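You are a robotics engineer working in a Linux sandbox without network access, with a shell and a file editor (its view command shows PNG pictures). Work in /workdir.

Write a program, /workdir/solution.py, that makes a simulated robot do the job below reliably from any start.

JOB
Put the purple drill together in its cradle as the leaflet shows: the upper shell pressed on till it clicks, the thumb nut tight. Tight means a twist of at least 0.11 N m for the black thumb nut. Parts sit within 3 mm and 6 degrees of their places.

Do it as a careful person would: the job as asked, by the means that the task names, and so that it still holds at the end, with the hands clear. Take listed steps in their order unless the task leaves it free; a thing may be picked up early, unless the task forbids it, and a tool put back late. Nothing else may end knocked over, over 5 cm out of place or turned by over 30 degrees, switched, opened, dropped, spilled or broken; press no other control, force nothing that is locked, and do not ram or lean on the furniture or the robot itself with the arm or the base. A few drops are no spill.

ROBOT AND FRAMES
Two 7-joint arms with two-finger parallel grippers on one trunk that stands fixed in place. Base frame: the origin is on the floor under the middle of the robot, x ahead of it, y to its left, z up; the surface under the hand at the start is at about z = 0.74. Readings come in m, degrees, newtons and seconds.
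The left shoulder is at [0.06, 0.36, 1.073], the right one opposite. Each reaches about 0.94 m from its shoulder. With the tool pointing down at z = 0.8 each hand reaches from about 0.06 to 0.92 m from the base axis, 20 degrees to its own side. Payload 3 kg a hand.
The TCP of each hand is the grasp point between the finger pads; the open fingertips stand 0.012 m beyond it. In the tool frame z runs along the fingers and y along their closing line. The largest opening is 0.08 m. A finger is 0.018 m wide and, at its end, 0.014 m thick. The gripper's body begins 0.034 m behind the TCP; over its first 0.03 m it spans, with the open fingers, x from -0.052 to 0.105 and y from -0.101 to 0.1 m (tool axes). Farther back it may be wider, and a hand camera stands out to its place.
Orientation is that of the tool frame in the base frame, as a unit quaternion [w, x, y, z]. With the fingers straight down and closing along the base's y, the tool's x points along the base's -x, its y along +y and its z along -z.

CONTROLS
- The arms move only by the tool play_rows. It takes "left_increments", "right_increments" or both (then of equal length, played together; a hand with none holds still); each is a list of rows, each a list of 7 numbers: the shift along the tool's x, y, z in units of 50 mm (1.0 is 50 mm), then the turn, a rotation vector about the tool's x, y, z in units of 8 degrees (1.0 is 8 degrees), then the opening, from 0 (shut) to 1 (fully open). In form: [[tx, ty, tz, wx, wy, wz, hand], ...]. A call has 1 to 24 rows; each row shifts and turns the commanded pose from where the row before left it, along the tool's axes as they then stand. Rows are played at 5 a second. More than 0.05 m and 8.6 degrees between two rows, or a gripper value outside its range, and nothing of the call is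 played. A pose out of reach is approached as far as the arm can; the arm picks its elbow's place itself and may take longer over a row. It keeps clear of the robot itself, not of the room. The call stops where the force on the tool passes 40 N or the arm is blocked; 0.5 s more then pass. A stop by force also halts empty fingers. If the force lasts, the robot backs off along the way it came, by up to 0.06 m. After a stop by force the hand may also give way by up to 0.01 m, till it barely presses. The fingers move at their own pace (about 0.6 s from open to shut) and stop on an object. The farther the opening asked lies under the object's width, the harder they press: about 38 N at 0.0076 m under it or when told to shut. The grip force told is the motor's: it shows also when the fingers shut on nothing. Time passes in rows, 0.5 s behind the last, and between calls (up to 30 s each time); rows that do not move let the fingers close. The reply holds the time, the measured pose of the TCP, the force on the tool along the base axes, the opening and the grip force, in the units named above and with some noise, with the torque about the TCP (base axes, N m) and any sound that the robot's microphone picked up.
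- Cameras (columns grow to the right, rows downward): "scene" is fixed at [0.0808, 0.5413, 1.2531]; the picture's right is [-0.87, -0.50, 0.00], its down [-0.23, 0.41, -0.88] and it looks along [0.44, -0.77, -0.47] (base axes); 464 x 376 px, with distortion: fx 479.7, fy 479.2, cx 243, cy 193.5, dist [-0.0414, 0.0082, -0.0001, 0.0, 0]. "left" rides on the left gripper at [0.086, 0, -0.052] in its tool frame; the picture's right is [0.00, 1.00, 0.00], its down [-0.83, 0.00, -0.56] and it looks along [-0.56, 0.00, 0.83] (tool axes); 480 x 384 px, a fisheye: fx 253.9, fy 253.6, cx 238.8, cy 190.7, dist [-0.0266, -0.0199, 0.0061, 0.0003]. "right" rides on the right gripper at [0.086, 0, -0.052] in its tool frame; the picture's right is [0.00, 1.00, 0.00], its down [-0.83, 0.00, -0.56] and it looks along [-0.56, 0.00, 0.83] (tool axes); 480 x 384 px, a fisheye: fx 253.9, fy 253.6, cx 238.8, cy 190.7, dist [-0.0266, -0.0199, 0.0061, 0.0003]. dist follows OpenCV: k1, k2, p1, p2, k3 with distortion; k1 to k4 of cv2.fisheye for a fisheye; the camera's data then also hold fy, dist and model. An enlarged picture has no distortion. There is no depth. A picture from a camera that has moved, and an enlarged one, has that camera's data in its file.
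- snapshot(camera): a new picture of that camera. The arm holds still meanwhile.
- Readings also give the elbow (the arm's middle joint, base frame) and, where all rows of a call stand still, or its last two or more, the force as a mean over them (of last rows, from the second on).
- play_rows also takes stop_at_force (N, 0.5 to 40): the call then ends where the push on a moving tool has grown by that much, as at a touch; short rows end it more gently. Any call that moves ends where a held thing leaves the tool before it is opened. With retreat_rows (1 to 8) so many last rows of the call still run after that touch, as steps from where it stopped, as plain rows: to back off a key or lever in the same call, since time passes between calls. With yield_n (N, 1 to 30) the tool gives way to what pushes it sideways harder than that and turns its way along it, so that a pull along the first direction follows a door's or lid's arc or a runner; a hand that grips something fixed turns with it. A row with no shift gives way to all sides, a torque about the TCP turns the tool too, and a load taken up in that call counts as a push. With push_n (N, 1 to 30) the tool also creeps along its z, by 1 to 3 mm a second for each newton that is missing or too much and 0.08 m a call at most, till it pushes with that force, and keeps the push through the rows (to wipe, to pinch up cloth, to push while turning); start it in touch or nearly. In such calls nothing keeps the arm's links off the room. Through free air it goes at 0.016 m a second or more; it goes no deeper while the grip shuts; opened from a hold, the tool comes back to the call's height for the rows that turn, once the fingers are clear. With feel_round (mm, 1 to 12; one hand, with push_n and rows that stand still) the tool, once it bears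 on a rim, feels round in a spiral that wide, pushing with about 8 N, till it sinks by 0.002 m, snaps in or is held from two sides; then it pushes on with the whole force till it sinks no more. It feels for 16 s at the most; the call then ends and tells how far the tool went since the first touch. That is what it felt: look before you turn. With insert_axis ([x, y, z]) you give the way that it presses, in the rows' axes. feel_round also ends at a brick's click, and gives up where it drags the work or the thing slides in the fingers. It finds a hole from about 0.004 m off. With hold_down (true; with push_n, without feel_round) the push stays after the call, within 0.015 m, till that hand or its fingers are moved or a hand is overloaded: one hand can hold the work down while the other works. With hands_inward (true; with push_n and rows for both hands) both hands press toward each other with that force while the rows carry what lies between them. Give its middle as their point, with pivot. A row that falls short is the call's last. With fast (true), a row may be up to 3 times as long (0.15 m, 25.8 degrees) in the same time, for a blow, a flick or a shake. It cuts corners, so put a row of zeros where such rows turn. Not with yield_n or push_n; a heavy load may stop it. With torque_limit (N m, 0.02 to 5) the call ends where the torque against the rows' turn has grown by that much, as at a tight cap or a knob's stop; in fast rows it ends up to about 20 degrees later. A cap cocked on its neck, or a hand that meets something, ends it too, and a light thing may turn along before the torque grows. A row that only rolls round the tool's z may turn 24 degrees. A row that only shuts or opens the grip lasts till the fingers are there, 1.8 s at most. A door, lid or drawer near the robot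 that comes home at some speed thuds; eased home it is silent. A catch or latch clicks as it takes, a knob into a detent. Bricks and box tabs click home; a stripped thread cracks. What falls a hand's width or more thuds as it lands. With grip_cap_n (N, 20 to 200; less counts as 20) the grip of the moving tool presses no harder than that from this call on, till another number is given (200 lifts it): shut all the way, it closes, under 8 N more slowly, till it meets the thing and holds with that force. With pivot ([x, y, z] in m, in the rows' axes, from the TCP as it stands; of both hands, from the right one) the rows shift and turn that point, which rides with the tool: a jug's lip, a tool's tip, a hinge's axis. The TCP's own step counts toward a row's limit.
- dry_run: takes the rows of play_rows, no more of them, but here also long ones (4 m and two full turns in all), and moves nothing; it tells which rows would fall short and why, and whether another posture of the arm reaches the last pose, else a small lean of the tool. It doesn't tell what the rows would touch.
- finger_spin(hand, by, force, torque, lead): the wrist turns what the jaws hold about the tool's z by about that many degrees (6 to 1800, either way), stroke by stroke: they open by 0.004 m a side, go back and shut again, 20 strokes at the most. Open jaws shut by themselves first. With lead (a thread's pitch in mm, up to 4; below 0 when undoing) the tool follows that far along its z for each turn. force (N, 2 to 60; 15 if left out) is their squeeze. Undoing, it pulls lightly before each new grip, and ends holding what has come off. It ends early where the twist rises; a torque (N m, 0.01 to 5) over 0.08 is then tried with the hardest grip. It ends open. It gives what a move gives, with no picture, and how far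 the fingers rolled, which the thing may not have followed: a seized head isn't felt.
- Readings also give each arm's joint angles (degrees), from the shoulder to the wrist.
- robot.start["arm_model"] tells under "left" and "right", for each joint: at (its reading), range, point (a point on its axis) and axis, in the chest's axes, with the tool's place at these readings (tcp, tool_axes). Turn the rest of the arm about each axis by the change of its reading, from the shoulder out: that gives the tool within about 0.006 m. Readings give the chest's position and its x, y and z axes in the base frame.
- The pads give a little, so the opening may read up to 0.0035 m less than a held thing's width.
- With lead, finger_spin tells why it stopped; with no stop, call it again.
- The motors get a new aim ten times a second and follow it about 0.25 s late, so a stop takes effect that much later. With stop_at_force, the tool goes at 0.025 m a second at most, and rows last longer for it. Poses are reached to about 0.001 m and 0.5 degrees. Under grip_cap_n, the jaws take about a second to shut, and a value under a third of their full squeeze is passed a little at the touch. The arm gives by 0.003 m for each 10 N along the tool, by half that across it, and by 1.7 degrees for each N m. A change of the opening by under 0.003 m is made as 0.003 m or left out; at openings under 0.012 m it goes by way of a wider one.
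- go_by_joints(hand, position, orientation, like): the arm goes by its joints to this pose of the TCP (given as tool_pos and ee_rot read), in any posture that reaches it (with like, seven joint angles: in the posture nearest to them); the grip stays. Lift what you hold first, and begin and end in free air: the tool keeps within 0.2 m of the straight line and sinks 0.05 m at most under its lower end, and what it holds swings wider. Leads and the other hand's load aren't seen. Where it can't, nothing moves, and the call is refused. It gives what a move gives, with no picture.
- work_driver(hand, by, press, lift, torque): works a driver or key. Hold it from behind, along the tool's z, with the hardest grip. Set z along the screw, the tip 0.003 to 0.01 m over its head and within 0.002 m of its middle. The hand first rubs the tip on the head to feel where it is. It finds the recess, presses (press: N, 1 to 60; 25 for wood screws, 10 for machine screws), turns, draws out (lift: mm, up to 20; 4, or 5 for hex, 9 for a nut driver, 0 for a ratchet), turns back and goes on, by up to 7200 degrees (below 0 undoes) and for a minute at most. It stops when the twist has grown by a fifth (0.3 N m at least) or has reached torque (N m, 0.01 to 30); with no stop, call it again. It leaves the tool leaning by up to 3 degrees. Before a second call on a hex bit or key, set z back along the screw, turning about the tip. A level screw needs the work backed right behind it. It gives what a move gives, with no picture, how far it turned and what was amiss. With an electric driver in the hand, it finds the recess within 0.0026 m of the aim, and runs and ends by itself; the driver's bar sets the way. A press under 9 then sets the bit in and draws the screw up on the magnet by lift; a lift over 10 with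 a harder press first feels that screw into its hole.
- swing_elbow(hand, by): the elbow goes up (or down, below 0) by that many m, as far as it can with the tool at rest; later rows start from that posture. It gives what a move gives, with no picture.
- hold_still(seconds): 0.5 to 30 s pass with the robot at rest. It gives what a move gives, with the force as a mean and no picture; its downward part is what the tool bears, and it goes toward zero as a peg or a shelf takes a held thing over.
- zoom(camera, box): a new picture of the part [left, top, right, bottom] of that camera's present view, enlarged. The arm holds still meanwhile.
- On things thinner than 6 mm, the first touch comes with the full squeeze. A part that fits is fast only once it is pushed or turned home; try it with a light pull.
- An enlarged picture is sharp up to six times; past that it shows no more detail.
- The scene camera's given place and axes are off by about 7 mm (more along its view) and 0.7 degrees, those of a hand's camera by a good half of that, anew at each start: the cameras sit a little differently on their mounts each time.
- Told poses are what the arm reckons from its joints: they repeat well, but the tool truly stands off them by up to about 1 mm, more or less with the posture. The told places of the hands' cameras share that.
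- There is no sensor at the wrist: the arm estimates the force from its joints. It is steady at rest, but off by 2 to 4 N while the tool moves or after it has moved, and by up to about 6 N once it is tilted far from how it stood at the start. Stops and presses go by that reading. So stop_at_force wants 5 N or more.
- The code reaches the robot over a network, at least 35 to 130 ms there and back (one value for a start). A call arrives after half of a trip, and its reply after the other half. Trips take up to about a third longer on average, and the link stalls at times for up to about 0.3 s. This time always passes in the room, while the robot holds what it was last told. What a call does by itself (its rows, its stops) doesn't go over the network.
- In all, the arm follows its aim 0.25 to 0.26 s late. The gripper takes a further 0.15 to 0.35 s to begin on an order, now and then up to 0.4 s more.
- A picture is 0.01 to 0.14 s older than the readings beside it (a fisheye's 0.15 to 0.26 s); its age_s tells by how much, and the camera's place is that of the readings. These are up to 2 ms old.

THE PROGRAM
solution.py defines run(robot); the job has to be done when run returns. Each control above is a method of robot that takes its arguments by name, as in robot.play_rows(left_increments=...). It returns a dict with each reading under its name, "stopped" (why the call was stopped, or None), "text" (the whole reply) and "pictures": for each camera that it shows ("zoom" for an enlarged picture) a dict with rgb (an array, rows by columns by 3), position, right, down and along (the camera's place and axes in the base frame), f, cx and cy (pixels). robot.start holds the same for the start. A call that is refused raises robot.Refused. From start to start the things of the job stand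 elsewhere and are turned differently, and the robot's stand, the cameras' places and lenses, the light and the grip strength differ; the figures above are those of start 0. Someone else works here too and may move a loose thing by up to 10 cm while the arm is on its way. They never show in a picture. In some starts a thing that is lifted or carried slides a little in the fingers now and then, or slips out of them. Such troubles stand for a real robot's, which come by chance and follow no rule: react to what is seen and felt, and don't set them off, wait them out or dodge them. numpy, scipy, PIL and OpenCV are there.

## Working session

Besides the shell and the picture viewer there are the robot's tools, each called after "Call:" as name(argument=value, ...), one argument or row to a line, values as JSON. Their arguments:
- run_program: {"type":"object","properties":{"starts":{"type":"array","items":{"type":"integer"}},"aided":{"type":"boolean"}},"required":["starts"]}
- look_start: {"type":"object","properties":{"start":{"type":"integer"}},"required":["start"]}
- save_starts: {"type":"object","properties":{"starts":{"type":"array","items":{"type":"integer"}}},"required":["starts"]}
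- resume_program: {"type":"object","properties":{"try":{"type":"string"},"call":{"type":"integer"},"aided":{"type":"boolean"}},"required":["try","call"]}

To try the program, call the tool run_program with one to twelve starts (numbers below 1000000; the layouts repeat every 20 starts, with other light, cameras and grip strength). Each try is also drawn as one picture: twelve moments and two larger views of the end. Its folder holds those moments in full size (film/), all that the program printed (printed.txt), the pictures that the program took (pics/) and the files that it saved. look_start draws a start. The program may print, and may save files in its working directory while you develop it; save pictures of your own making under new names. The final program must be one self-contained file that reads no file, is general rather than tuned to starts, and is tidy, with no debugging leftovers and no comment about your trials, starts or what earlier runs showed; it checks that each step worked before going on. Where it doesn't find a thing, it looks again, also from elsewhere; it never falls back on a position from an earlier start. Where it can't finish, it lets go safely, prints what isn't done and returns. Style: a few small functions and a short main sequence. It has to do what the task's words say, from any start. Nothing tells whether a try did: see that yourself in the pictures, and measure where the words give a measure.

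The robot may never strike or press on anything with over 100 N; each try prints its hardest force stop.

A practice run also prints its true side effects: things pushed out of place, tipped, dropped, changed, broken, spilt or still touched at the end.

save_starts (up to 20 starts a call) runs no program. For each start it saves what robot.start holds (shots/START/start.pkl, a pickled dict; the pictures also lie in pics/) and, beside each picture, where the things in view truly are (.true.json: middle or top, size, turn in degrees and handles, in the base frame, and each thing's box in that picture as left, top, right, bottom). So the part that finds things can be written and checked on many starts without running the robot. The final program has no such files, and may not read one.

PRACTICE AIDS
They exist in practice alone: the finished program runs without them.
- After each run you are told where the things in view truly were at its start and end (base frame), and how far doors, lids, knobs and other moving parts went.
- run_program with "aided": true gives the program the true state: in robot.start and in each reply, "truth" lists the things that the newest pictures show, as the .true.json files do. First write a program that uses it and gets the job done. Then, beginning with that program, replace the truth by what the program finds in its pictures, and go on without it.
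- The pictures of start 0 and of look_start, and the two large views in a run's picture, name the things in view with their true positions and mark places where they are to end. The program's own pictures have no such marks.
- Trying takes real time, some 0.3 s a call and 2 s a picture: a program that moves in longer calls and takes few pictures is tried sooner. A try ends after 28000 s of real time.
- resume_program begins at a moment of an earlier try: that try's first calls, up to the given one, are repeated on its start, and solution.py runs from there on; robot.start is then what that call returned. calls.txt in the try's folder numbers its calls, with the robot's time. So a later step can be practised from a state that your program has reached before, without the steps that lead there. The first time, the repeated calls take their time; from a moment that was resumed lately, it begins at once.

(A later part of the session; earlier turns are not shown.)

```bash
cd /workdir && cat src/d_arm.py src/e_bench.py
```

```text
# ---------------------------------------------------------------- arms

DOWN = frame(ry=180)


def tool_pose(position, yaw, lean=(0, 0)):
    """The tool pointing down, turned by yaw, then leant about the base's x and y."""
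    return frame(*position, *lean) @ frame(rz=yaw) @ DOWN


def lean_of(pose):
    axis = np.cross([0, 0, -1], pose[:3, 2])[:2]
    return axis / (norm(axis) + 1e-12) * np.degrees(np.arccos(np.clip(-pose[2, 2], -1, 1)))


def hand_boxes(opening):
    """The hand as boxes in the tool frame: x0, x1, y0, y1, z0, z1."""
    finger = np.array([(-9, 9, 0, 14.5, -8, 12), (-10, 10, 8, 21, -13, -5), (-11, 11, 8, 27, -34, -13)])
    finger = finger + np.array([0, 0, 1, 1, 0, 0]) * opening / 2
    body = [(-24, 24, -104, 104, -64, -34), (-33, 33, -104, 104, -100, -52), (-53, -29, -18, 18, -72, -38),
            (66, 106, -17, 17, -75, -34), (25, 80, -8, 8, -100, -55), (-75, 75, -105, 105, -140, -100),
            (-60, 60, -60, 60, -300, -140)]
    return np.vstack([finger, finger[:, [0, 1, 3, 2, 4, 5]] * [1, 1, -1, -1, 1, 1], body])


class Arm:
    """One arm with its gripper and its camera."""

    def __init__(self, robot, side):
        self.robot, self.side = robot, side
        self.sign = 1 if side == 'left' else -1
        start = robot.start
        self.shoulder = 1000 * np.add(start['chest position'], start['arm_model'][side]['point'][0])
        self.heard_click = False
        self.note(start)
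        self.aim, self.grip = self.pose, 80
        self.lens = start['pictures'][side]
        self.mounts = [inv(self.pose) @ camera_pose(self.lens)]
        self.camera_error = np.eye(4)
        self.mat = self.shell = self.load = self.held = self.seemed = self.width = None

    def note(self, reply):
        w, x, y, z = reply[self.side + '_ee_rot']
        self.pose = frame(*1000 * np.array(reply[self.side + '_tool_pos']),
                          *Rotation.from_quat([x, y, z, w]).as_rotvec(degrees=True))
        self.opening = 1000 * reply[self.side + '_opening']
        self.heard_click |= 'snap' in reply['text']
        self.reply = reply
        return reply

    @property
    def mount(self):
        """Where the robot says that the camera sits on the tool."""
        return frame(*np.median([unframe(mount) for mount in self.mounts], axis=0))

    def blinds(self, pose):
        """The parts of the hand that stand in its camera's view."""
        return [Solid('black', box(*limits)).at(pose) for limits in hand_boxes(self.opening)[:7]]

    def stretch(self, pose):
        """The distance from the shoulder to the wrist."""
        joint = moved(pose, np.array([0, 0, -207])) - self.shoulder
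        along = joint @ pose[:3, 2]
        return np.hypot(along, np.sqrt(joint @ joint - along ** 2) - 88)

    def spare_reach(self, pose):
        return min(719 - self.stretch(pose), self.stretch(pose) - 230)

    def wrist_yaw(self, pose):
        """The tool's yaw, unwound as the wrist holds it, and how far that is from the wrist's middle."""
        out = pose[:3, 3] - self.shoulder
        middle = np.degrees(np.arctan2(out[1], out[0])) - 45 * self.sign
        yaw = unframe(frame(0, 0, 0, *-lean_of(pose)) @ pose @ DOWN)[5]
        off = (yaw - middle + 180) % 360 - 180
        return middle + off, abs(off)

    def reaches(self, pose):
        return self.spare_reach(pose) > 8 and self.wrist_yaw(pose)[1] < 157

    def drawn_in(self, pose, spare=25):
        """The pose, brought nearer to the shoulder if it is too far out, or away if it is too near."""
        way = (self.shoulder - pose[:3, 3])[:2] * np.sign(self.stretch(pose) - 470)
        for _ in range(200):
            if self.spare_reach(pose) >= spare:
                break
            pose = frame(*2 * way / norm(way)) @ pose
        return pose

    def line(self, start, goal, step):
        """Evenly spaced poses from start to goal that keep the wrist within its range."""
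        a, b = (np.r_[pose[:3, 3], self.wrist_yaw(pose)[0], lean_of(pose)] for pose in (start, goal))
        n = int(max(norm(b[:3] - a[:3]) / step, (abs(b[3] - a[3]) + norm(b[4:] - a[4:])) / 7.5)) + 1
        return [tool_pose(v[:3], v[3], v[4:]) for v in np.linspace(a, b, n + 1)[1:]]

    def play(self, poses, **options):
        """Lead the tool through the poses. Returns why it was stopped, or None."""
        rows = []
        for pose in poses:
            rows.append([*map(float, unframe(inv(self.aim) @ pose) / [50, 50, 50, 8, 8, 8]), self.grip / 80])
            self.aim = pose
        for i in range(0, len(rows), 24):
            reply = self.note(self.robot.play_rows(**{self.side + '_increments': rows[i:i + 24]}, **options))
            if reply['stopped']:
                self.aim = self.pose
                return reply['stopped']
        slack = unframe(inv(self.aim) @ self.pose)
        self.aim = self.aim @ frame(*slack * (0.3 if np.abs(slack).max() < 4 else 1))
        return None

    def move(self, goal, step=40, **options):
        return self.play(self.line(self.aim, goal, step), **options)

    def feel(self, goal, step, force):
        """Move gently till a touch. The force is a rough estimate, so a touch counts only if it comes twice."""
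        return all(self.move(goal, step, stop_at_force=force) for _ in range(2))

    def go(self, stops):
        """Move through free air by way of these poses."""
        stopped = self.play([self.drawn_in(pose, 5)
                             for a, b in zip([self.aim, *stops], stops) for pose in self.line(a, b, 32)])
        if stopped:
            raise Mishap(f'the {self.side} arm was stopped: {stopped}')

    def settle(self, goal, points=np.zeros((1, 3)), tolerance=0.4):
        """Repeat a move until these points, which ride with the tool, are level with their goal."""
        for _ in range(12):
            self.go([goal])
            if np.abs(moved(self.pose, points) - moved(goal, points))[:, :2].max() < tolerance:
                return

    def raise_elbow(self):
        """Keep the elbow up. Returns False if the shoulder has wound itself the wrong way round."""
        self.note(self.robot.swing_elbow(hand=self.side, by=0.3))
        angles = self.reply[self.side + '_joint angles']
        return abs(angles[2]) < 75

    def unwind(self):
        """Take up the present pose again, in a posture like the one at the start."""
        x, y, z, w = Rotation.from_matrix(self.pose[:3, :3]).as_quat().tolist()
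        self.note(self.robot.go_by_joints(hand=self.side, position=(self.pose[:3, 3] / 1000).tolist(),
                                          orientation=[w, x, y, z], like=self.robot.start[self.side + '_joint angles']))
        self.aim = self.pose

        self.grip = float(np.clip(opening, 0, 80))
        self.play([self.aim])

    def rest(self, seconds=0.5):
        return self.note(self.robot.hold_still(seconds=seconds))

    def look(self, points, margin=8):
        """An enlarged picture of the place where these points are."""
        self.rest()
        lens, (height, width) = self.lens, self.lens['rgb'].shape[:2]
        camera = self.pose @ self.mount @ self.camera_error
        behind = hidden(points, camera[:3, 3], self.blinds(self.pose)[-1:])
        seen = moved(inv(camera), points if behind.all() else points[~behind])
        side = norm(seen[:, :2], axis=1, keepdims=True) + 1e-9
        angle = np.minimum(np.arctan2(side, seen[:, 2:]), 1)
        angle *= np.polyval([*lens['dist'][::-1], 1], angle ** 2)
        pixels = seen[:, :2] / side * angle * lens['f'] + [lens['cx'], lens['cy']]
        middle = np.clip((pixels.min(0) + pixels.max(0)) / 2, 30, [width - 30, height - 30])
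        half = np.maximum(np.ptp(pixels, axis=0) / 2 + margin, 30)
        corners = np.clip([middle - half, middle + half], 0, [width, height])
        picture = self.robot.zoom(camera=self.side, box=[int(v) for v in corners.ravel()])['pictures']['zoom']
        if self.shell is None:
            self.mounts.append(inv(self.pose) @ camera_pose(picture))
        return View(self, picture)

# ---------------------------------------------------------------- the bench

class Bench:
    """The two arms and all that is known about the things on the table."""

    def __init__(self, robot):
        self.robot = robot
        self.arms = [Arm(robot, 'right'), Arm(robot, 'left')]
        self.parts = drill_parts()
        self.table = 740.0
        self.shell = self.stand = None
        self.clutter = np.zeros((0, 3))

    def things(self, but=(), shell=True):
        known = [(LOWER_SHELL, self.shell if shell else None), (STAND, self.stand)]
        known += [(part.shape, part.pose) for part in self.parts if part not in but]
        return [(shape, pose) for shape, pose in known if pose is not None]

    def solids(self, *but, shell=True):
        return [solid for shape, pose in self.things(but, shell) for solid in shape.at(pose)]

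    def points(self, *but):
        return tops(np.vstack([np.zeros((0, 3)), *(moved(pose, shape.skin) for shape, pose in self.things(but))]))

    def outlook(self, part):
        """The points on all other things as they will stand at this part's turn."""
        earlier = self.parts[:self.parts.index(part)]
        seated = [moved(self.shell @ frame(*other.seat), other.shape.skin) for other in earlier]
        return tops(np.vstack([self.points(part, *earlier), *seated]))

    def upright(self, shape):
        return frame(z=self.table - shape.bottom(np.eye(4)))

    def stands(self, part, pose):
        """Whether the part would stand upright on the table at this pose."""
        return tilt_of(pose) < 1 and part.shape.bottom(pose) < self.table + 3.5

    def borne(self, part, pose):
        """Whether the table or some other thing would bear the part at this pose."""
        gap = part.shape.bottom(pose) - self.table
        others = KDTree(np.vstack([self.points(part), self.clutter]))
        return gap > -2.5 and (gap < 3.5 or others.query(moved(pose, part.shape.skin))[0].min() < 6)

    def nearer_arm(self, place):
        return min(self.arms, key=lambda arm: norm(place[:2] - arm.shoulder[:2]) + 100 * arm.sign)

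    def park(self, arm):
        home = tool_pose((400, 450 * arm.sign, self.table + 330), -90 * arm.sign)
        if apart(arm.pose, home)[0] > 20:
            self.glide(arm, home)
            if not arm.raise_elbow():
                arm.unwind()

    def travel(self, arm, goal):
        """Take the hand to goal, with the other one out of its way."""
        self.park(next(other for other in self.arms if other is not arm))
        self.glide(arm, goal)
        if not arm.raise_elbow():
            self.park(arm)
            self.glide(arm, goal)
            arm.raise_elbow()

    def glide(self, arm, goal):
        """Go up, across and down, no higher than the things on the way make it necessary."""
        boxes = hand_boxes(max(arm.opening, arm.grip))
        if arm.load:
            corners = moved(arm.held, arm.load.shape.corners)
            boxes = np.vstack([boxes, np.c_[corners.min(0), corners.max(0)].ravel()])
        points = np.vstack([self.points(arm.load), self.clutter])
        routes = []
        for rise, back in product((0, 15, 30, 50, 80, 120), (0, 100)):
            top = max(arm.aim[2, 3], goal[2, 3]) + rise
            first, last = (arm.drawn_in(raised(pose, top - pose[2, 3]), 5) for pose in (arm.aim, goal))
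            way = arm.line(first, last, 10)
            stops = [first, frame(x=-back) @ way[len(way) // 2], last]
            way = [first, *arm.line(*stops[:2], 15), *arm.line(*stops[1:], 15)]
            high = points[points[:, 2] > top - 150]
            routes.append((min(self.room(pose, boxes, high) for pose in way), stops))
            if routes[-1][0] > 12:
                break
        first, middle, last = max(routes, key=lambda route: route[0])[1]
        for leg in [first], [middle, last], [goal]:
            if max(apart(arm.aim, leg[-1])) > 1:
                arm.go(leg)

    def room(self, tool, boxes, points):
        """How much room these boxes about the tool have, to the table and to these points."""
        return min(clearance(tool, boxes, points), 2 * (extents(tool, boxes)[0][:, 2].min() - self.table))

    def look_at(self, arm, points, yaw, slant, distance):
        """A view of these points, with the hand turned inward by yaw and the camera at a slant to the vertical."""
        turn = tool_pose((0, 0, 0), -arm.sign * yaw) @ frame(ry=22 - slant)
        back, middle = -(turn @ frame(ry=-22))[:3, 2], (points.min(0) + points.max(0)) / 2
        for farther in range(0, 200, 20):
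            tool = arm.drawn_in(frame(*middle + (distance + farther) * back) @ turn @ frame(*-arm.mount[:3, 3]), 35)
            if clearance(tool, hand_boxes(80), self.clutter) > 12:
                break
        self.travel(arm, tool)
        return arm.look(points)

    def look_down(self, arm, place, reach=200, height=400):
        """A view of the table around this place, taken from straight above."""
        out = place[:2] - arm.shoulder[:2]
        yaw = min(180, 195 - arm.sign * np.degrees(np.arctan2(out[1], out[0])))
        return self.look_at(arm, box(-reach, reach, -reach, reach, 0, 0) + [*place[:2], self.table], yaw, 0, height)

    def survey(self, shift=(0, 0)):
        """Views that cover the part of the table which the arms reach."""
        right, left = self.arms
        tiles = [(left, 470, 330), (left, 770, 330), (right, 470, -230), (right, 470, -510),
                 (right, 770, -510), (right, 770, -230), (right, 770, 50), (right, 470, 50)]
        return [self.look_down(arm, np.add((x, y), shift)) for arm, x, y in tiles]

    def charts(self, views):
        return [Chart(view, self.table) for view in views]

    def calibrate(self, arm):
        """See the empty shell from all round, to learn its place and the camera's place on the hand."""
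        points = moved(self.shell, LOWER_SHELL.points[LOWER_SHELL.points[:, 2] < 1])
        points = np.vstack([points, moved(self.shell, np.array([*STUD, 30]))])
        views = [self.look_at(arm, points, yaw, slant, 205)
                 for yaw, slant in ((180, -3), (170, 30), (100, 5), (80, 40), (0, 15), (-10, 45), (-55, 25))]
        pose, merit = calibrated(arm, views, self.shell)
        if merit < 0.5:
            raise Mishap(f'the {arm.side} camera did not make out the lower shell')
        arm.shell = self.shell = pose
        self.table = pose[2, 3] - SHELL_HEIGHT

    def explore(self):
        """Find the cradle, the parts and whatever else stands about."""
        for arm in self.arms:
            arm.raise_elbow()
        for shift in (0, 0), (-60, 90), (40, -90):
            views = self.survey(shift)
            matches = search(LOWER_SHELL, [self.upright(LOWER_SHELL)], self.charts(views), [], slack=(6, 6, 8, 0.3, 0.3, 5))
            if matches:
                break
        else:
            raise Mishap('the cradle was not found')
< truncated lines 310-391 >
...se @ frame(*v[:6]))[:3, 3]
                for view, seen in zip(views, seemed)]
        return np.r_[np.ravel(gaps), v / [9, 9, 3, 0.01, 0.01, 0.01, 4, 4, 8, 0.4, 0.4, 0.4]]

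    best = least_squares(misfit, np.zeros(12), loss='soft_l1').x
    arm.camera_error = frame(*best[6:])
    return fit(LOWER_SHELL, pose @ frame(*best[:6]), views, (3, 3, 3, 0.3, 0.3, 1), width=2, calibrate=True)


# ---------------------------------------------------------------- choosing a grip

RELEASE = 6
HEMMED_IN = 70
RELEASE_LEANS = np.array([DOWN @ frame(ry=pitch) @ frame(rx=roll) for pitch in range(-24, 73, 3) for roll in range(-30, 31, 6)])


@dataclass
class Plan:
    """The arm takes the part with the tool at grip (in the part's frame) and lets go lift above goal.

    Only a grip that is square to the part's faces is good enough for seating it.
    A push takes the part to goal as well, with the shut fingers starting at grip.
    """
    cost: float
    arm: Arm
    grip: np.ndarray
    width: float
    square: bool = False
    opening: float = None
    goal: np.ndarray = None
    lift: float = 0
    action: str = 'seat'


@cache
def upright_holds(bench, part):
    """Every way in which an arm could hold the upright part, the plainest first."""
    found = []
    for grip in part.grips:
        slides = np.unique(grip.slide * np.linspace(-1, 1, 5))
        for flip, pitch, roll, depth, slide in product((0, 180), range(-30, 31, 6), range(-24, 25, 6), grip.depths, slides):
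            skew = 0 if grip.round else np.radians(abs(roll))
            if depth - grip.width / 2 * np.tan(skew) < 3:
                continue
            pivot = 0 if grip.round else depth / 2
            tool = (frame(*grip.point, rz=grip.yaw + flip) @ DOWN @ frame(x=slide, ry=pitch)
                    @ frame(z=pivot, rx=roll) @ frame(z=depth - pivot - 12))
            cost = (grip.cost + 0.7 * abs(pitch) + 1.2 * abs(roll) + 60 * skew + 2 * abs(slide)
                    + min(6, 3 * (grip.depths[0] - depth)))
            width = grip.width * np.cos(skew) + depth * np.sin(skew)
            found += [Plan(cost + 3 * (arm.sign + 1), arm, tool, width, skew == 0) for arm in bench.arms]
    return sorted(found, key=lambda plan: plan.cost)


def pinch(shape, tool):
    """The tool centred on what lies between its pads, and the width of that; None if the pads would not hold it."""
    points = moved(inv(tool), shape.skin)
    points = points[(np.abs(points[:, 0]) < 10) & (np.abs(points[:, 2]) < 13)]
    core = points[(np.abs(points[:, 0]) < 7) & (points[:, 2] < 10)]
    if len(core) < 10 or not np.ptp(points[:, 1]) - 0.4 < np.ptp(core[:, 1]) < 70:
        return None
    low, high = core[:, 1].min(), core[:, 1].max()
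    pads = core[core[:, 1] < low + 0.7], core[core[:, 1] > high - 0.7]
    if min(map(len, pads)) < 6 or norm((pads[0].mean(0) - pads[1].mean(0))[::2]) > 3:
        return None
    return tool @ frame(y=(low + high) / 2), high - low


def righting(part, grip, width):
    """The most nearly upright way to put the part down from this grip: its cost, its pose over height 0, and the fall."""
    downs = inv(RELEASE_LEANS)[:, :3, 2] * -1
    hand = np.vstack([box(*limits) for limits in hand_boxes(width + RELEASE)])
    lowest = (moved(inv(grip), part.shape.corners) @ downs.T).max(0)
    lifts = np.maximum(0, (hand @ downs.T).max(0) + 2.5 - lowest)
    ups = np.array([(inv(grip) @ same)[:3, 2] for same in part.likenesses()])
    tilts = np.degrees(np.arccos(np.clip((ups @ -downs.T).max(0), -1, 1)))
    costs = tilts + 1.5 * lifts + 4 * np.maximum(0, lifts - 8) + 4 * (1 - downs[:, 2])
    best = costs.argmin()
    return costs[best], raised(RELEASE_LEANS[best], lowest[best]) @ inv(grip), lifts[best]


@cache
def righting_holds(bench, part, up):
    """Every way to hold the part when this direction of it points up; first those that set it most nearly upright."""
    up, found, lines = np.array(up) / norm(up), [], []
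    level = [axis for axis in np.eye(3) if abs(axis @ up) < 0.7]
    for line in level + [moved(frame(0, 0, 0, *axis * roll), np.cross(axis, up)) for axis in level for roll in (0, -22, 22)]:
        if abs(line @ up) < 0.45 and all(abs(line @ other) < 0.99 * norm(line) for other in lines):
            lines.append(line / norm(line))
    for line, side in product(lines, (1, -1)):
        square = np.eye(4)
        across = np.cross(up, side * line) / norm(np.cross(up, line))
        square[:3, :3] = np.array([across, side * line, np.cross(across, side * line)]).T
        points = moved(inv(square), part.shape.corners)
        low, high = points.min(0), points.max(0)
        for x, tip, pitch in product(np.linspace(low[0] + 6, high[0] - 6, 5), np.linspace(low[2] + 7, high[2] - 1, 5),
                                     range(-24, 49, 6)):
            held = pinch(part.shape, square @ frame(x, 0, tip - 9 * np.sin(np.radians(abs(pitch))), ry=pitch) @ frame(z=-12))
            if held:
                cost = righting(part, *held)[0] + 0.15 * abs(pitch) + (norm(held[0][:3, 3]) / 8) ** 2
                found += [Plan(cost + 3 * (arm.sign + 1), arm, *held) for arm in bench.arms]
    found.sort(key=lambda plan: plan.cost)
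    return [replace(plan, cost=0.6 * (plan.cost - found[0].cost)) for plan in found]


def holds(bench, part):
    if tilt_of(part.pose) < 1:
        return upright_holds(bench, part)
    return righting_holds(bench, part, tuple(part.pose[2, :3].round(2)))


def strain(bench, arm, tool):
    """What it costs to be at the limit of the arm's reach, or close to the clutter."""
    if not arm.reaches(tool):
        return np.inf
    return (0.5 * max(0, 35 - arm.spare_reach(tool)) + 0.3 * max(0, arm.wrist_yaw(tool)[1] - 135)
            + np.interp(clearance(tool, hand_boxes(50), bench.clutter), (0, 1, 3, 8), (300, 40, 15, 0)))


def taking(bench, plan, part, pose, points):
    """The plan, with the opening that gets the fingers round the part at this pose."""
    tool = pose @ plan.grip
    if (not plan.arm.reaches(tool) or bench.room(tool, hand_boxes(plan.width + 3), points) < 0.3
            or clearance(plan.grip, hand_boxes(plan.width + 2), part.shape.skin, 1) < 0.2):
        return replace(plan, cost=np.inf)
    spare, side = max((min(side, bench.room(tool, hand_boxes(plan.width + 2 * side), points)), side)
                      for side in (6, 4, 2.5, 1.5))
    tries = sum(arm is plan.arm and max(apart(grip, plan.grip)) < 15 for arm, grip in part.tried_grips)
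    cost = strain(bench, plan.arm, tool) + 3 * max(0, 4 - spare) ** 2 + apart(plan.arm.pose, tool)[1] / 40 + 3 * tries ** 2
    return replace(plan, cost=plan.cost + cost, opening=plan.width + 2 * side)


def leaving(bench, plan, goal, drop, points):
    """The plan, with the least height over goal at which the fingers can let go."""
    cost = strain(bench, plan.arm, goal @ plan.grip)
    for lift in range(drop + 1) if cost < np.inf else ():
        if bench.room(raised(goal, lift) @ plan.grip, hand_boxes(plan.width + RELEASE), points) > 1.2:
            return replace(plan, cost=plan.cost + cost + 1.5 * lift, goal=goal, lift=lift)
    return replace(plan, cost=np.inf)


def cheapest(plans, step, limit=np.inf):
    """The best that step makes of these plans, which come in the order of their costs."""
    best = Plan(np.inf, None, None, 0)
    for plan in plans:
        if plan.cost >= min(best.cost, limit):
            break
        best = min(best, step(plan), key=lambda plan: plan.cost)
    return best


def easiest(bench, part, points, limit=np.inf):
    """The easiest way to take the part from among these points."""
    return cheapest(holds(bench, part), lambda plan: taking(bench, plan, part, part.pose, points), limit)


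def seating(bench, plan, part, points):
    if plan.cost == np.inf or not plan.square:
        return replace(plan, cost=np.inf)
    seats = [plan.arm.shell @ frame(*part.seat, rz=turn) for turn in part.turns]
    seats = sorted(seats, key=lambda seat: plan.arm.wrist_yaw(seat @ plan.grip)[1])[:6]
    return min((leaving(bench, plan, seat, part.drop, points) for seat in seats), key=lambda plan: plan.cost)


def free_places(bench, part, points):
    """Bare places on the mat where the part could be set down, the handiest first."""
    places = np.mgrid[440:700:20, -460:460:20].reshape(2, -1).T
    space = KDTree(np.vstack([points, bench.clutter])[:, :2]).query(places)[0] - part.shape.length / 2
    cost = (norm(places - bench.shell[:2, 3], axis=1) + 0.5 * norm(places - part.pose[:2, 3], axis=1)
            + 20 * np.maximum(0, 45 - space))
    return places[np.argsort(cost)[:64:8]]


def setting_aside(bench, plan, part):
    """The plan, ending at a free place: as nearly upright as it can, and so that the part is easy to seat from there."""
    now, later = bench.points(part), bench.outlook(part)
    second = cheapest(upright_holds(bench, part), lambda plan: seating(bench, plan, part, later))
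    rest, fall = bench.upright(part.shape), 0
    if bench.room(rest @ plan.grip, hand_boxes(plan.width + RELEASE), np.zeros((0, 3))) < 1 or tilt_of(plan.grip) < 135:
        _, rest, fall = righting(part, plan.grip, plan.width)
        rest = frame(*-rest[:2, 3], bench.table + fall) @ rest

    def cost(goal):
        again = taking(bench, second, part, goal, later).cost if tilt_of(goal) < 1 and second.arm else 0
        return (min(1000, leaving(bench, replace(plan, cost=0), goal, 3, now).cost) + min(200, again)
                + 0.003 * norm(lean_of(goal @ plan.grip)) * plan.arm.wrist_yaw(goal @ plan.grip)[1])

    goals = [frame(*place, rz=yaw) @ rest for place in free_places(bench, part, np.vstack([now, later]))
             for yaw in range(0, 360, 30)]
    return replace(plan, goal=min(goals, key=cost), action='set down')


@cache
def fingertip_stances(bench):
    """Ways to hold the shut fingers, each with its lowest tip at the origin, the plainest first."""
    found = []
    for yaw, pitch, roll in product(range(0, 360, 30), (0, 15, -15, 30, -30, 42), (0, 10, -10, 20, -20)):
        tool = frame(rz=yaw) @ DOWN @ frame(ry=pitch) @ frame(rx=roll) @ frame(z=-12)
        tool = raised(tool, -extents(tool, hand_boxes(0)[:6])[0][:, 2].min())
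        cost = 0.5 * abs(pitch) + 0.8 * abs(roll) + 8 * bool(yaw % 90)
        found += [Plan(cost + 3 * (arm.sign + 1), arm, tool, 0, action='push') for arm in bench.arms]
    return sorted(found, key=lambda plan: plan.cost)


def pushing_along(bench, plan, part, way, distance, points):
    """The plan, with the fingers placed to push the part so far in this level direction."""
    boxes, body = hand_boxes(0), moved(part.pose, part.shape.skin)
    middle, (bottom, top) = body.mean(0), np.percentile(body[:, 2], (0, 100))
    behind = middle[:2] + way * (((body - middle)[:, :2] @ way).min() - 20)
    for height in bottom + 3, (bottom + top) / 2, (bottom + 3 * top) / 4:
        tool = frame(*behind, height, rz=np.degrees(np.arctan2(way[1], way[0]))) @ plan.grip
        if plan.arm.spare_reach(tool) < -15 or bench.room(tool, boxes[6:], points) < -15:
            continue
        for _ in range(5):
            tool = frame(*way * (clearance(tool, boxes[:6], body) - 3)) @ tool
        path = [frame(*way * gone) @ tool for gone in np.linspace(0, distance + 3, 5)] + [raised(tool, 25)]
        if (2 < clearance(tool, boxes, body) <= clearance(tool, boxes[:6], body) < 4 and plan.arm.reaches(tool)
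                and all(bench.room(pose, boxes, points) > 2 for pose in path)):
            cost = plan.cost + max(strain(bench, plan.arm, pose) for pose in path[:-1]) + 0.5 * (height - bottom)
            return replace(plan, cost=cost, grip=inv(part.pose) @ tool, goal=frame(*distance * way) @ part.pose)
    return replace(plan, cost=np.inf)


def pushing(bench, part, limit):
    """The best push that makes a hemmed-in part easier to take, or None."""
    if part.shape.bottom(part.pose) > bench.table + 1.5:
        return None
    points, later, best = bench.points(part), bench.outlook(part), Plan(min(limit, 200), None, None, 0)
    body = tops(moved(part.pose, part.shape.skin), 4)[:, :2]
    obstacles = np.vstack([points, bench.clutter])
    obstacles = KDTree(obstacles[obstacles[:, 2] > part.shape.bottom(part.pose) + 3, :2])
    gap = min(4, obstacles.query(body)[0].min() - 1.5)
    axis = part.pose[:2, np.abs(part.pose[2, :3]).argmin()]
    heading = np.degrees(np.arctan2(axis[1], axis[0]))
    for way in ring(0, 0, 0, 1, heading, heading + 360)[:-1:2, :2]:
        for distance in 25, 45, 70, 100, 150:
            if any(obstacles.query(body + gone * way)[0].min() < gap for gone in range(5, distance + 10, 5)):
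                break
            goal, spare = frame(*distance * way) @ part.pose, best.cost - 0.1 * distance
            after = cheapest(holds(bench, part)[::3], lambda plan: taking(bench, plan, part, goal, later), min(spare, 70))
            if after.cost > spare or goal[0, 3] < 400:
                continue
            push = cheapest(fingertip_stances(bench), lambda plan: pushing_along(bench, plan, part, way, distance, points))
            if push.cost > 200:
                break
            best = min(best, replace(push, cost=0.5 * push.cost + 0.1 * distance + after.cost), key=lambda plan: plan.cost)
    return best if best.arm else None


def choose(bench, part, seat):
    """The best thing to do with the part: take it to its seat if it may go there, or to a free place, or push it free."""
    points, plans = bench.points(part), holds(bench, part)
    first = easiest(bench, part, points)
    push = first.cost > HEMMED_IN and pushing(bench, part, first.cost)
    if push:
        return push
    if first.cost == np.inf:
        raise Mishap(f'there is no way to grip the {part.name}')
    if seat and tilt_of(part.pose) < 1:
        limit = first.cost + cheapest(plans, lambda plan: seating(bench, plan, part, points)).cost + 35
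        direct = cheapest(plans, lambda plan: seating(bench, taking(bench, plan, part, part.pose, points), part, points), limit)
        if direct.cost < limit:
            return direct
    return setting_aside(bench, first, part)


def in_the_way(bench):
    """A part to move first: one that would be hemmed in at its turn, or a neighbour that hems it in."""
    loose = [part for part in bench.parts if not part.seated]
    for part in loose:
        wanted = min(200, easiest(bench, part, bench.outlook(part), 90).cost - 35)
        if wanted < 5:
            continue
        if easiest(bench, part, bench.points(part), wanted).cost < wanted:
            return part
        for other in loose:
            if (other is not part and apart(other.pose, part.pose)[0] < 200
                    and easiest(bench, part, bench.points(part, other), wanted).cost < min(wanted, HEMMED_IN)
                    and easiest(bench, other, bench.points(other), HEMMED_IN).cost < HEMMED_IN):
                return other
        if wanted == 200 and pushing(bench, part, wanted):
            return part
    return None
```

```bash
cd /workdir && cat src/f_job.py
```

```text
# ---------------------------------------------------------------- moving a part

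def sight(bench, arm, part):
    """Measure the part once more, with the hand already over it."""
    was = part.pose
    view = arm.look(moved(was, part.shape.skin), 22)
    poses = [frame(*shift) @ was for shift in sorted(product(np.arange(-15, 16, 1.5), repeat=2), key=norm)]
    pose, merit = best_fit(part.shape, poses, view, ON_TABLE, bench.solids(part), step=2)
    if merit < 0.3 or apart(was, pose)[0] > 5:
        raise Mishap(f'the {part.name} is not where it was')
    part.pose = pose


def reach_for(arm, tool, approach):
    """Bring the fingers in gently from a little way off."""
    arm.settle(approach)
    if arm.feel(tool, 5, 9):
        raise Mishap('the fingers met something on their way in')
    arm.settle(tool)


def take(bench, part, plan):
    """Grip the part as planned, measure how it sits in the fingers, and lift it."""
    arm = plan.arm
    arm.grip = min(80, plan.opening)
    bench.travel(arm, part.pose @ plan.grip @ frame(z=-45))
    sight(bench, arm, part)
    reach_for(arm, part.pose @ plan.grip, part.pose @ plan.grip @ frame(z=-30))
    arm.load, arm.held = part, inv(plan.grip)
    arm.set_grip(0)
    view = arm.look(moved(part.pose, part.shape.skin))
    arm.width = arm.opening
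    if abs(arm.opening + 1 - plan.width) > (3 if plan.square else 5):
        let_go(arm, plan.opening)
        raise Mishap(f'the fingers did not close on the {part.name}')
    others, tilt = bench.solids(part), 0.3 if plan.square else 5
    part.pose = fit(part.shape, view.tool @ arm.held, [view], (1.5, 1.5, 0.3, tilt, tilt, 2), others, 1.2)[0]
    arm.held = inv(view.tool) @ part.pose
    arm.seemed = inv(view.tool) @ fit(part.shape, part.pose, [view], IN_HAND, others, 0.5, axes=view.tool)[0]
    arm.go([raised(arm.aim, 45)])
    check_hold(arm)


def check_hold(arm):
    if abs(arm.opening - arm.width) > 3:
        raise Mishap(f'the {arm.load.name} slipped out of the fingers')


def measure_hold(bench, arm):
    """See whether the load has slid in the fingers, and note where it now sits. Returns whether it has."""
    shape, others = arm.load.shape, bench.solids(arm.load)
    view = arm.look(moved(arm.pose @ arm.held, shape.skin), 24)
    check_hold(arm)
    slides = [frame()] + [frame(x, 0, z + 7, ry=ry) @ frame(z=-7)
                          for x, z, ry in product(range(-7, 8), range(-4, 9), range(-21, 22, 3))]
    poses = [view.tool @ slide @ arm.seemed for slide in slides]
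    seems = best_fit(shape, poses, view, IN_HAND, others, axes=view.tool)[0]
    if seen_shift(shape, poses[0], seems, view, others) < 0.8:
        return False
    seems = inv(view.tool) @ seems
    arm.held, arm.seemed = seems @ inv(arm.seemed) @ arm.held, seems
    return True


def let_go(arm, opening):
    """Open the fingers this far and draw them back."""
    arm.set_grip(opening)
    arm.rest()
    arm.load = None
    arm.go([arm.aim @ frame(z=-20), raised(arm.aim @ frame(z=-20), 30)])


def set_down(bench, part, plan):
    arm = plan.arm
    bench.travel(arm, raised(plan.goal, 30) @ inv(arm.held))
    if measure_hold(bench, arm):
        plan = setting_aside(bench, replace(plan, grip=inv(arm.held)), part)
        bench.travel(arm, raised(plan.goal, 30) @ inv(arm.held))
    arm.go([raised(plan.goal, 10) @ inv(arm.held)])
    arm.feel(raised(plan.goal, 0.3) @ inv(arm.held), 3, 8)
    check_hold(arm)
    let_go(arm, plan.width + RELEASE)
    part.pose, part.upset = plan.goal, not bench.stands(part, plan.goal)


def set_aside(bench, part, plan):
    take(bench, part, plan)
    set_down(bench, part, plan)


def nudge(bench, part, plan):
    """Push the part over the mat with the shut fingers."""
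    arm, start, end = plan.arm, part.pose @ plan.grip, plan.goal @ plan.grip
    way = (end - start)[:3, 3] / apart(start, end)[0]
    arm.grip = 0
    bench.travel(arm, raised(start, 30))
    reach_for(arm, start, raised(start, 25))
    arm.feel(frame(*3 * way) @ end, 5, 11)
    arm.go([frame(*-5 * way) @ arm.aim, frame(*-5 * way) @ raised(arm.aim, 45)])
    part.pose = plan.goal


def recover(bench):
    """Lift the hands clear of the table, and put down what they still hold."""
    for arm in bench.arms:
        arm.rest()
        part, arm.aim, arm.width = arm.load, arm.pose, arm.opening
        if part:
            part.pose = frame(*(arm.pose @ arm.held)[:2, 3]) @ bench.upright(part.shape)
            arm.load = part if arm.opening > 2 else None
        arm.move(raised(arm.aim, max(0, bench.table + 130 - arm.aim[2, 3])))
        if arm.load:
            set_down(bench, part, setting_aside(bench, Plan(0, arm, inv(arm.held), arm.opening + 1), part))


# ---------------------------------------------------------------- seating a part

def sight_seat(bench, part, plan):
    """The plan, with its goal corrected by what the camera sees of the lower shell when the empty hand is over the seat."""
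    arm = plan.arm
    arm.grip = plan.width + RELEASE
    bench.travel(arm, raised(plan.goal, part.entry + 12) @ plan.grip)
    view = arm.look(ring(*plan.goal[:2, 3], arm.shell[2, 3], max(55, part.shape.length / 2)))
    shell = fit(LOWER_SHELL, arm.shell, [view], (0.7, 0.7, 0.3, 0.05, 0.05, 0.2), bench.solids(shell=False), 0.8)[0]
    return replace(plan, goal=shell @ inv(arm.shell) @ plan.goal)


def allow_for_slide(bench, part, plan):
    """The plan, made good for the way in which the part now sits in the fingers."""
    if measure_hold(bench, plan.arm):
        plan = leaving(bench, replace(plan, grip=inv(plan.arm.held)), plan.goal, part.drop + 1, bench.points(part))
        if plan.cost == np.inf:
            raise Mishap(f'the {part.name} has slid too far in the fingers')
    return plan


def lower(bench, part, plan):
    """Lower the load into its seat. Where it meets a rim, try again a little to the side."""
    arm, goal = plan.arm, plan.goal
    for x, y in [(0, 0), (0, 0), *ring(0, 0, 0, 0.9)[:-1:10, :2], *ring(0, 0, 0, 1.7)[:-1:5, :2]]:
        there, lift = frame(x, y) @ goal, max(plan.lift, part.proud)
        arm.settle(raised(there, part.entry + 2) @ inv(arm.held), moved(arm.held, part.shape.corners), 0.3)
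        arm.move(raised(there, lift) @ inv(arm.held), step=2, stop_at_force=11 if part.shape is NUT else 7)
        check_hold(arm)
        height = (arm.pose @ arm.held - goal)[2, 3]
        if height < lift + 3:
            return
        arm.go([raised(arm.aim, part.entry + 4 - height)])
        plan = allow_for_slide(bench, part, plan)
    raise Mishap(f'the {part.name} did not go in')


def inspect(bench, arm, part):
    """Measure the part where it should now sit."""
    seat = arm.shell @ frame(*part.seat)
    view = arm.look(moved(seat, part.shape.skin), 16)
    poses = [raised(seat, z) @ frame(rx=rx, ry=ry)
             for z, rx, ry in product(range(14), *[(0, -5, 5, -10, 10, -15, 15)] * 2)]
    part.pose, merit = best_fit(part.shape, poses, view, (0.7, 0.7, 3, 3, 3, 1.5), bench.solids(part))
    if merit < 0.25:
        raise Mishap(f'the {part.name} is not seen in its seat')


def sits(part, shell, proud):
    """Whether the part lies in its seat, or no higher over it than proud."""
    offs = [unframe(inv(shell @ frame(*part.seat)) @ part.pose @ same) for same in part.likenesses()]
    return any(norm(off[:2]) < 2.5 and -2.5 < off[2] < proud + 2 and norm(off[3:5]) < 5 and abs(off[5]) < 8 for off in offs)


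def upright_tool(bench, point, opening):
    """The arm and the upright tool pose that best suit this point of the lower shell's frame."""
    points, boxes = bench.points(), hand_boxes(opening)
    choices = [(arm, tool_pose(moved(arm.shell, point), yaw)) for arm in bench.arms for yaw in range(0, 360, 15)]
    return min(choices, key=lambda choice: strain(bench, *choice) + 0.05 * choice[0].wrist_yaw(choice[1])[1]
               + 2 * choice[0].sign - min(5, bench.room(raised(choice[1], 2), boxes, points)))


def press(bench, point, force):
    """Press down with the shut fingers on this point of the lower shell's frame. Returns the arm that did it."""
    arm, tool = upright_tool(bench, np.add(point, (0, 0, 12)), 0)
    arm.grip = 0
    bench.travel(arm, raised(tool, 25))
    arm.go([raised(tool, 5)])
    arm.move(raised(tool, -6 - 0.4 * force), step=1.2, stop_at_force=force)
    arm.go([raised(tool, 40)])
    return arm


def put_in(bench, part, plan):
    """Carry the part to its seat and see that it is down in it; if it is not, give it a light push."""
    arm = plan.arm
    take(bench, part, plan)
    bench.travel(arm, raised(plan.goal, part.entry + 12) @ inv(arm.held))
    lower(bench, part, allow_for_slide(bench, part, plan))
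    part.pose = plan.goal
    let_go(arm, plan.width + RELEASE)
    inspect(bench, arm, part)
    if not sits(part, arm.shell, part.proud) and not part.proud:
        points = moved(inv(arm.shell) @ part.pose, part.shape.skin)
        arm = press(bench, points[points[:, 2] > points[:, 2].max() - 2].mean(0), 9)
        inspect(bench, arm, part)
    if not sits(part, arm.shell, part.proud):
        raise Mishap(f'the {part.name} is not down in its seat')


def place(bench, part):
    """Get the part into its seat, first moving it or others aside where that is needed."""
    for _ in range(20):
        mover = next((other for other in bench.parts if other.upset), None) or in_the_way(bench) or part
        was_upset = mover.upset
        bench.locate(mover)
        if mover is part and sits(part, bench.shell, part.proud):
            break
        if was_upset and not mover.upset:
            continue
        mover.upset = True
        plan = choose(bench, mover, seat=mover is part)
        mover.tried_grips += ((plan.arm, plan.grip),)
        if plan.action == 'seat':
            put_in(bench, part, sight_seat(bench, part, plan))
            break
        (nudge if plan.action == 'push' else set_aside)(bench, mover, plan)
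    else:
        raise Mishap(f'the {part.name} could not be got ready to go in')
    part.pose, part.upset, part.seated = bench.shell @ frame(*part.seat), False, True


# ---------------------------------------------------------------- closing the drill

def press_shut(bench, shell):
    """Press on the upper shell till it clicks, and see that it is down."""
    for point, force in product(((-5, 15, 22), (-18, -30, 22), (-10, 62, 28)), (30, 37)):
        arm = press(bench, point, force)
        inspect(bench, arm, shell)
        if any(ear.heard_click for ear in bench.arms) and sits(shell, arm.shell, 0):
            return
    raise Mishap('the upper shell did not click')


def tighten(bench, nut):
    """Spin the nut down its stud till it is tight."""
    arm, tool = upright_tool(bench, np.add(nut.seat, (0, 0, 11)), 34)
    arm.grip, tight = 34, False
    bench.travel(arm, raised(tool, 30))
    for torque in [0.18] * 6 + [0.14] * 2:
        inspect(bench, arm, nut)
        height = (nut.pose - arm.shell)[2, 3] - nut.seat[2]
        if tight and height < 2.5:
            return arm.go([raised(arm.aim, 40)])
        arm.settle(raised(tool, max(0, height - 1)))
        arm.note(bench.robot.finger_spin(hand=arm.side, by=900, force=15, torque=torque, lead=0.8))
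        arm.aim, tight = arm.pose, 'torque asked' in (arm.reply['stopped'] or '')
    raise Mishap('the thumb nut did not get tight')


def withdraw(bench):
    recover(bench)
    for arm in bench.arms:
        bench.park(arm)


def attempt(bench, step, *parts):
    """Do the step, getting clear and starting it again after each mishap. Returns whether it was done."""
    for mishaps in range(8):
        try:
            if mishaps:
                recover(bench)
            step(bench, *parts)
            return True
        except (Mishap, bench.robot.Refused) as mishap:
            print('Mishap:', mishap)
    return False


def run(robot):
    bench = Bench(robot)
    *inner, shell, holder, nut = bench.parts
    steps = [('find the cradle and the parts', Bench.explore),
             *[(f'put in the {part.name}', place, part) for part in inner],
             ('put on the upper shell', place, shell), ('press it shut', press_shut, shell),
             ('put on the bit holder', place, holder), ('put on the thumb nut', place, nut), ('tighten it', tighten, nut)]
    try:
        while steps and attempt(bench, *steps[0][1:]):
            steps.pop(0)
    finally:
        attempt(bench, withdraw)
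        print('Not done: ' + ', '.join(step[0] for step in steps) if steps else 'The drill is together.')
```

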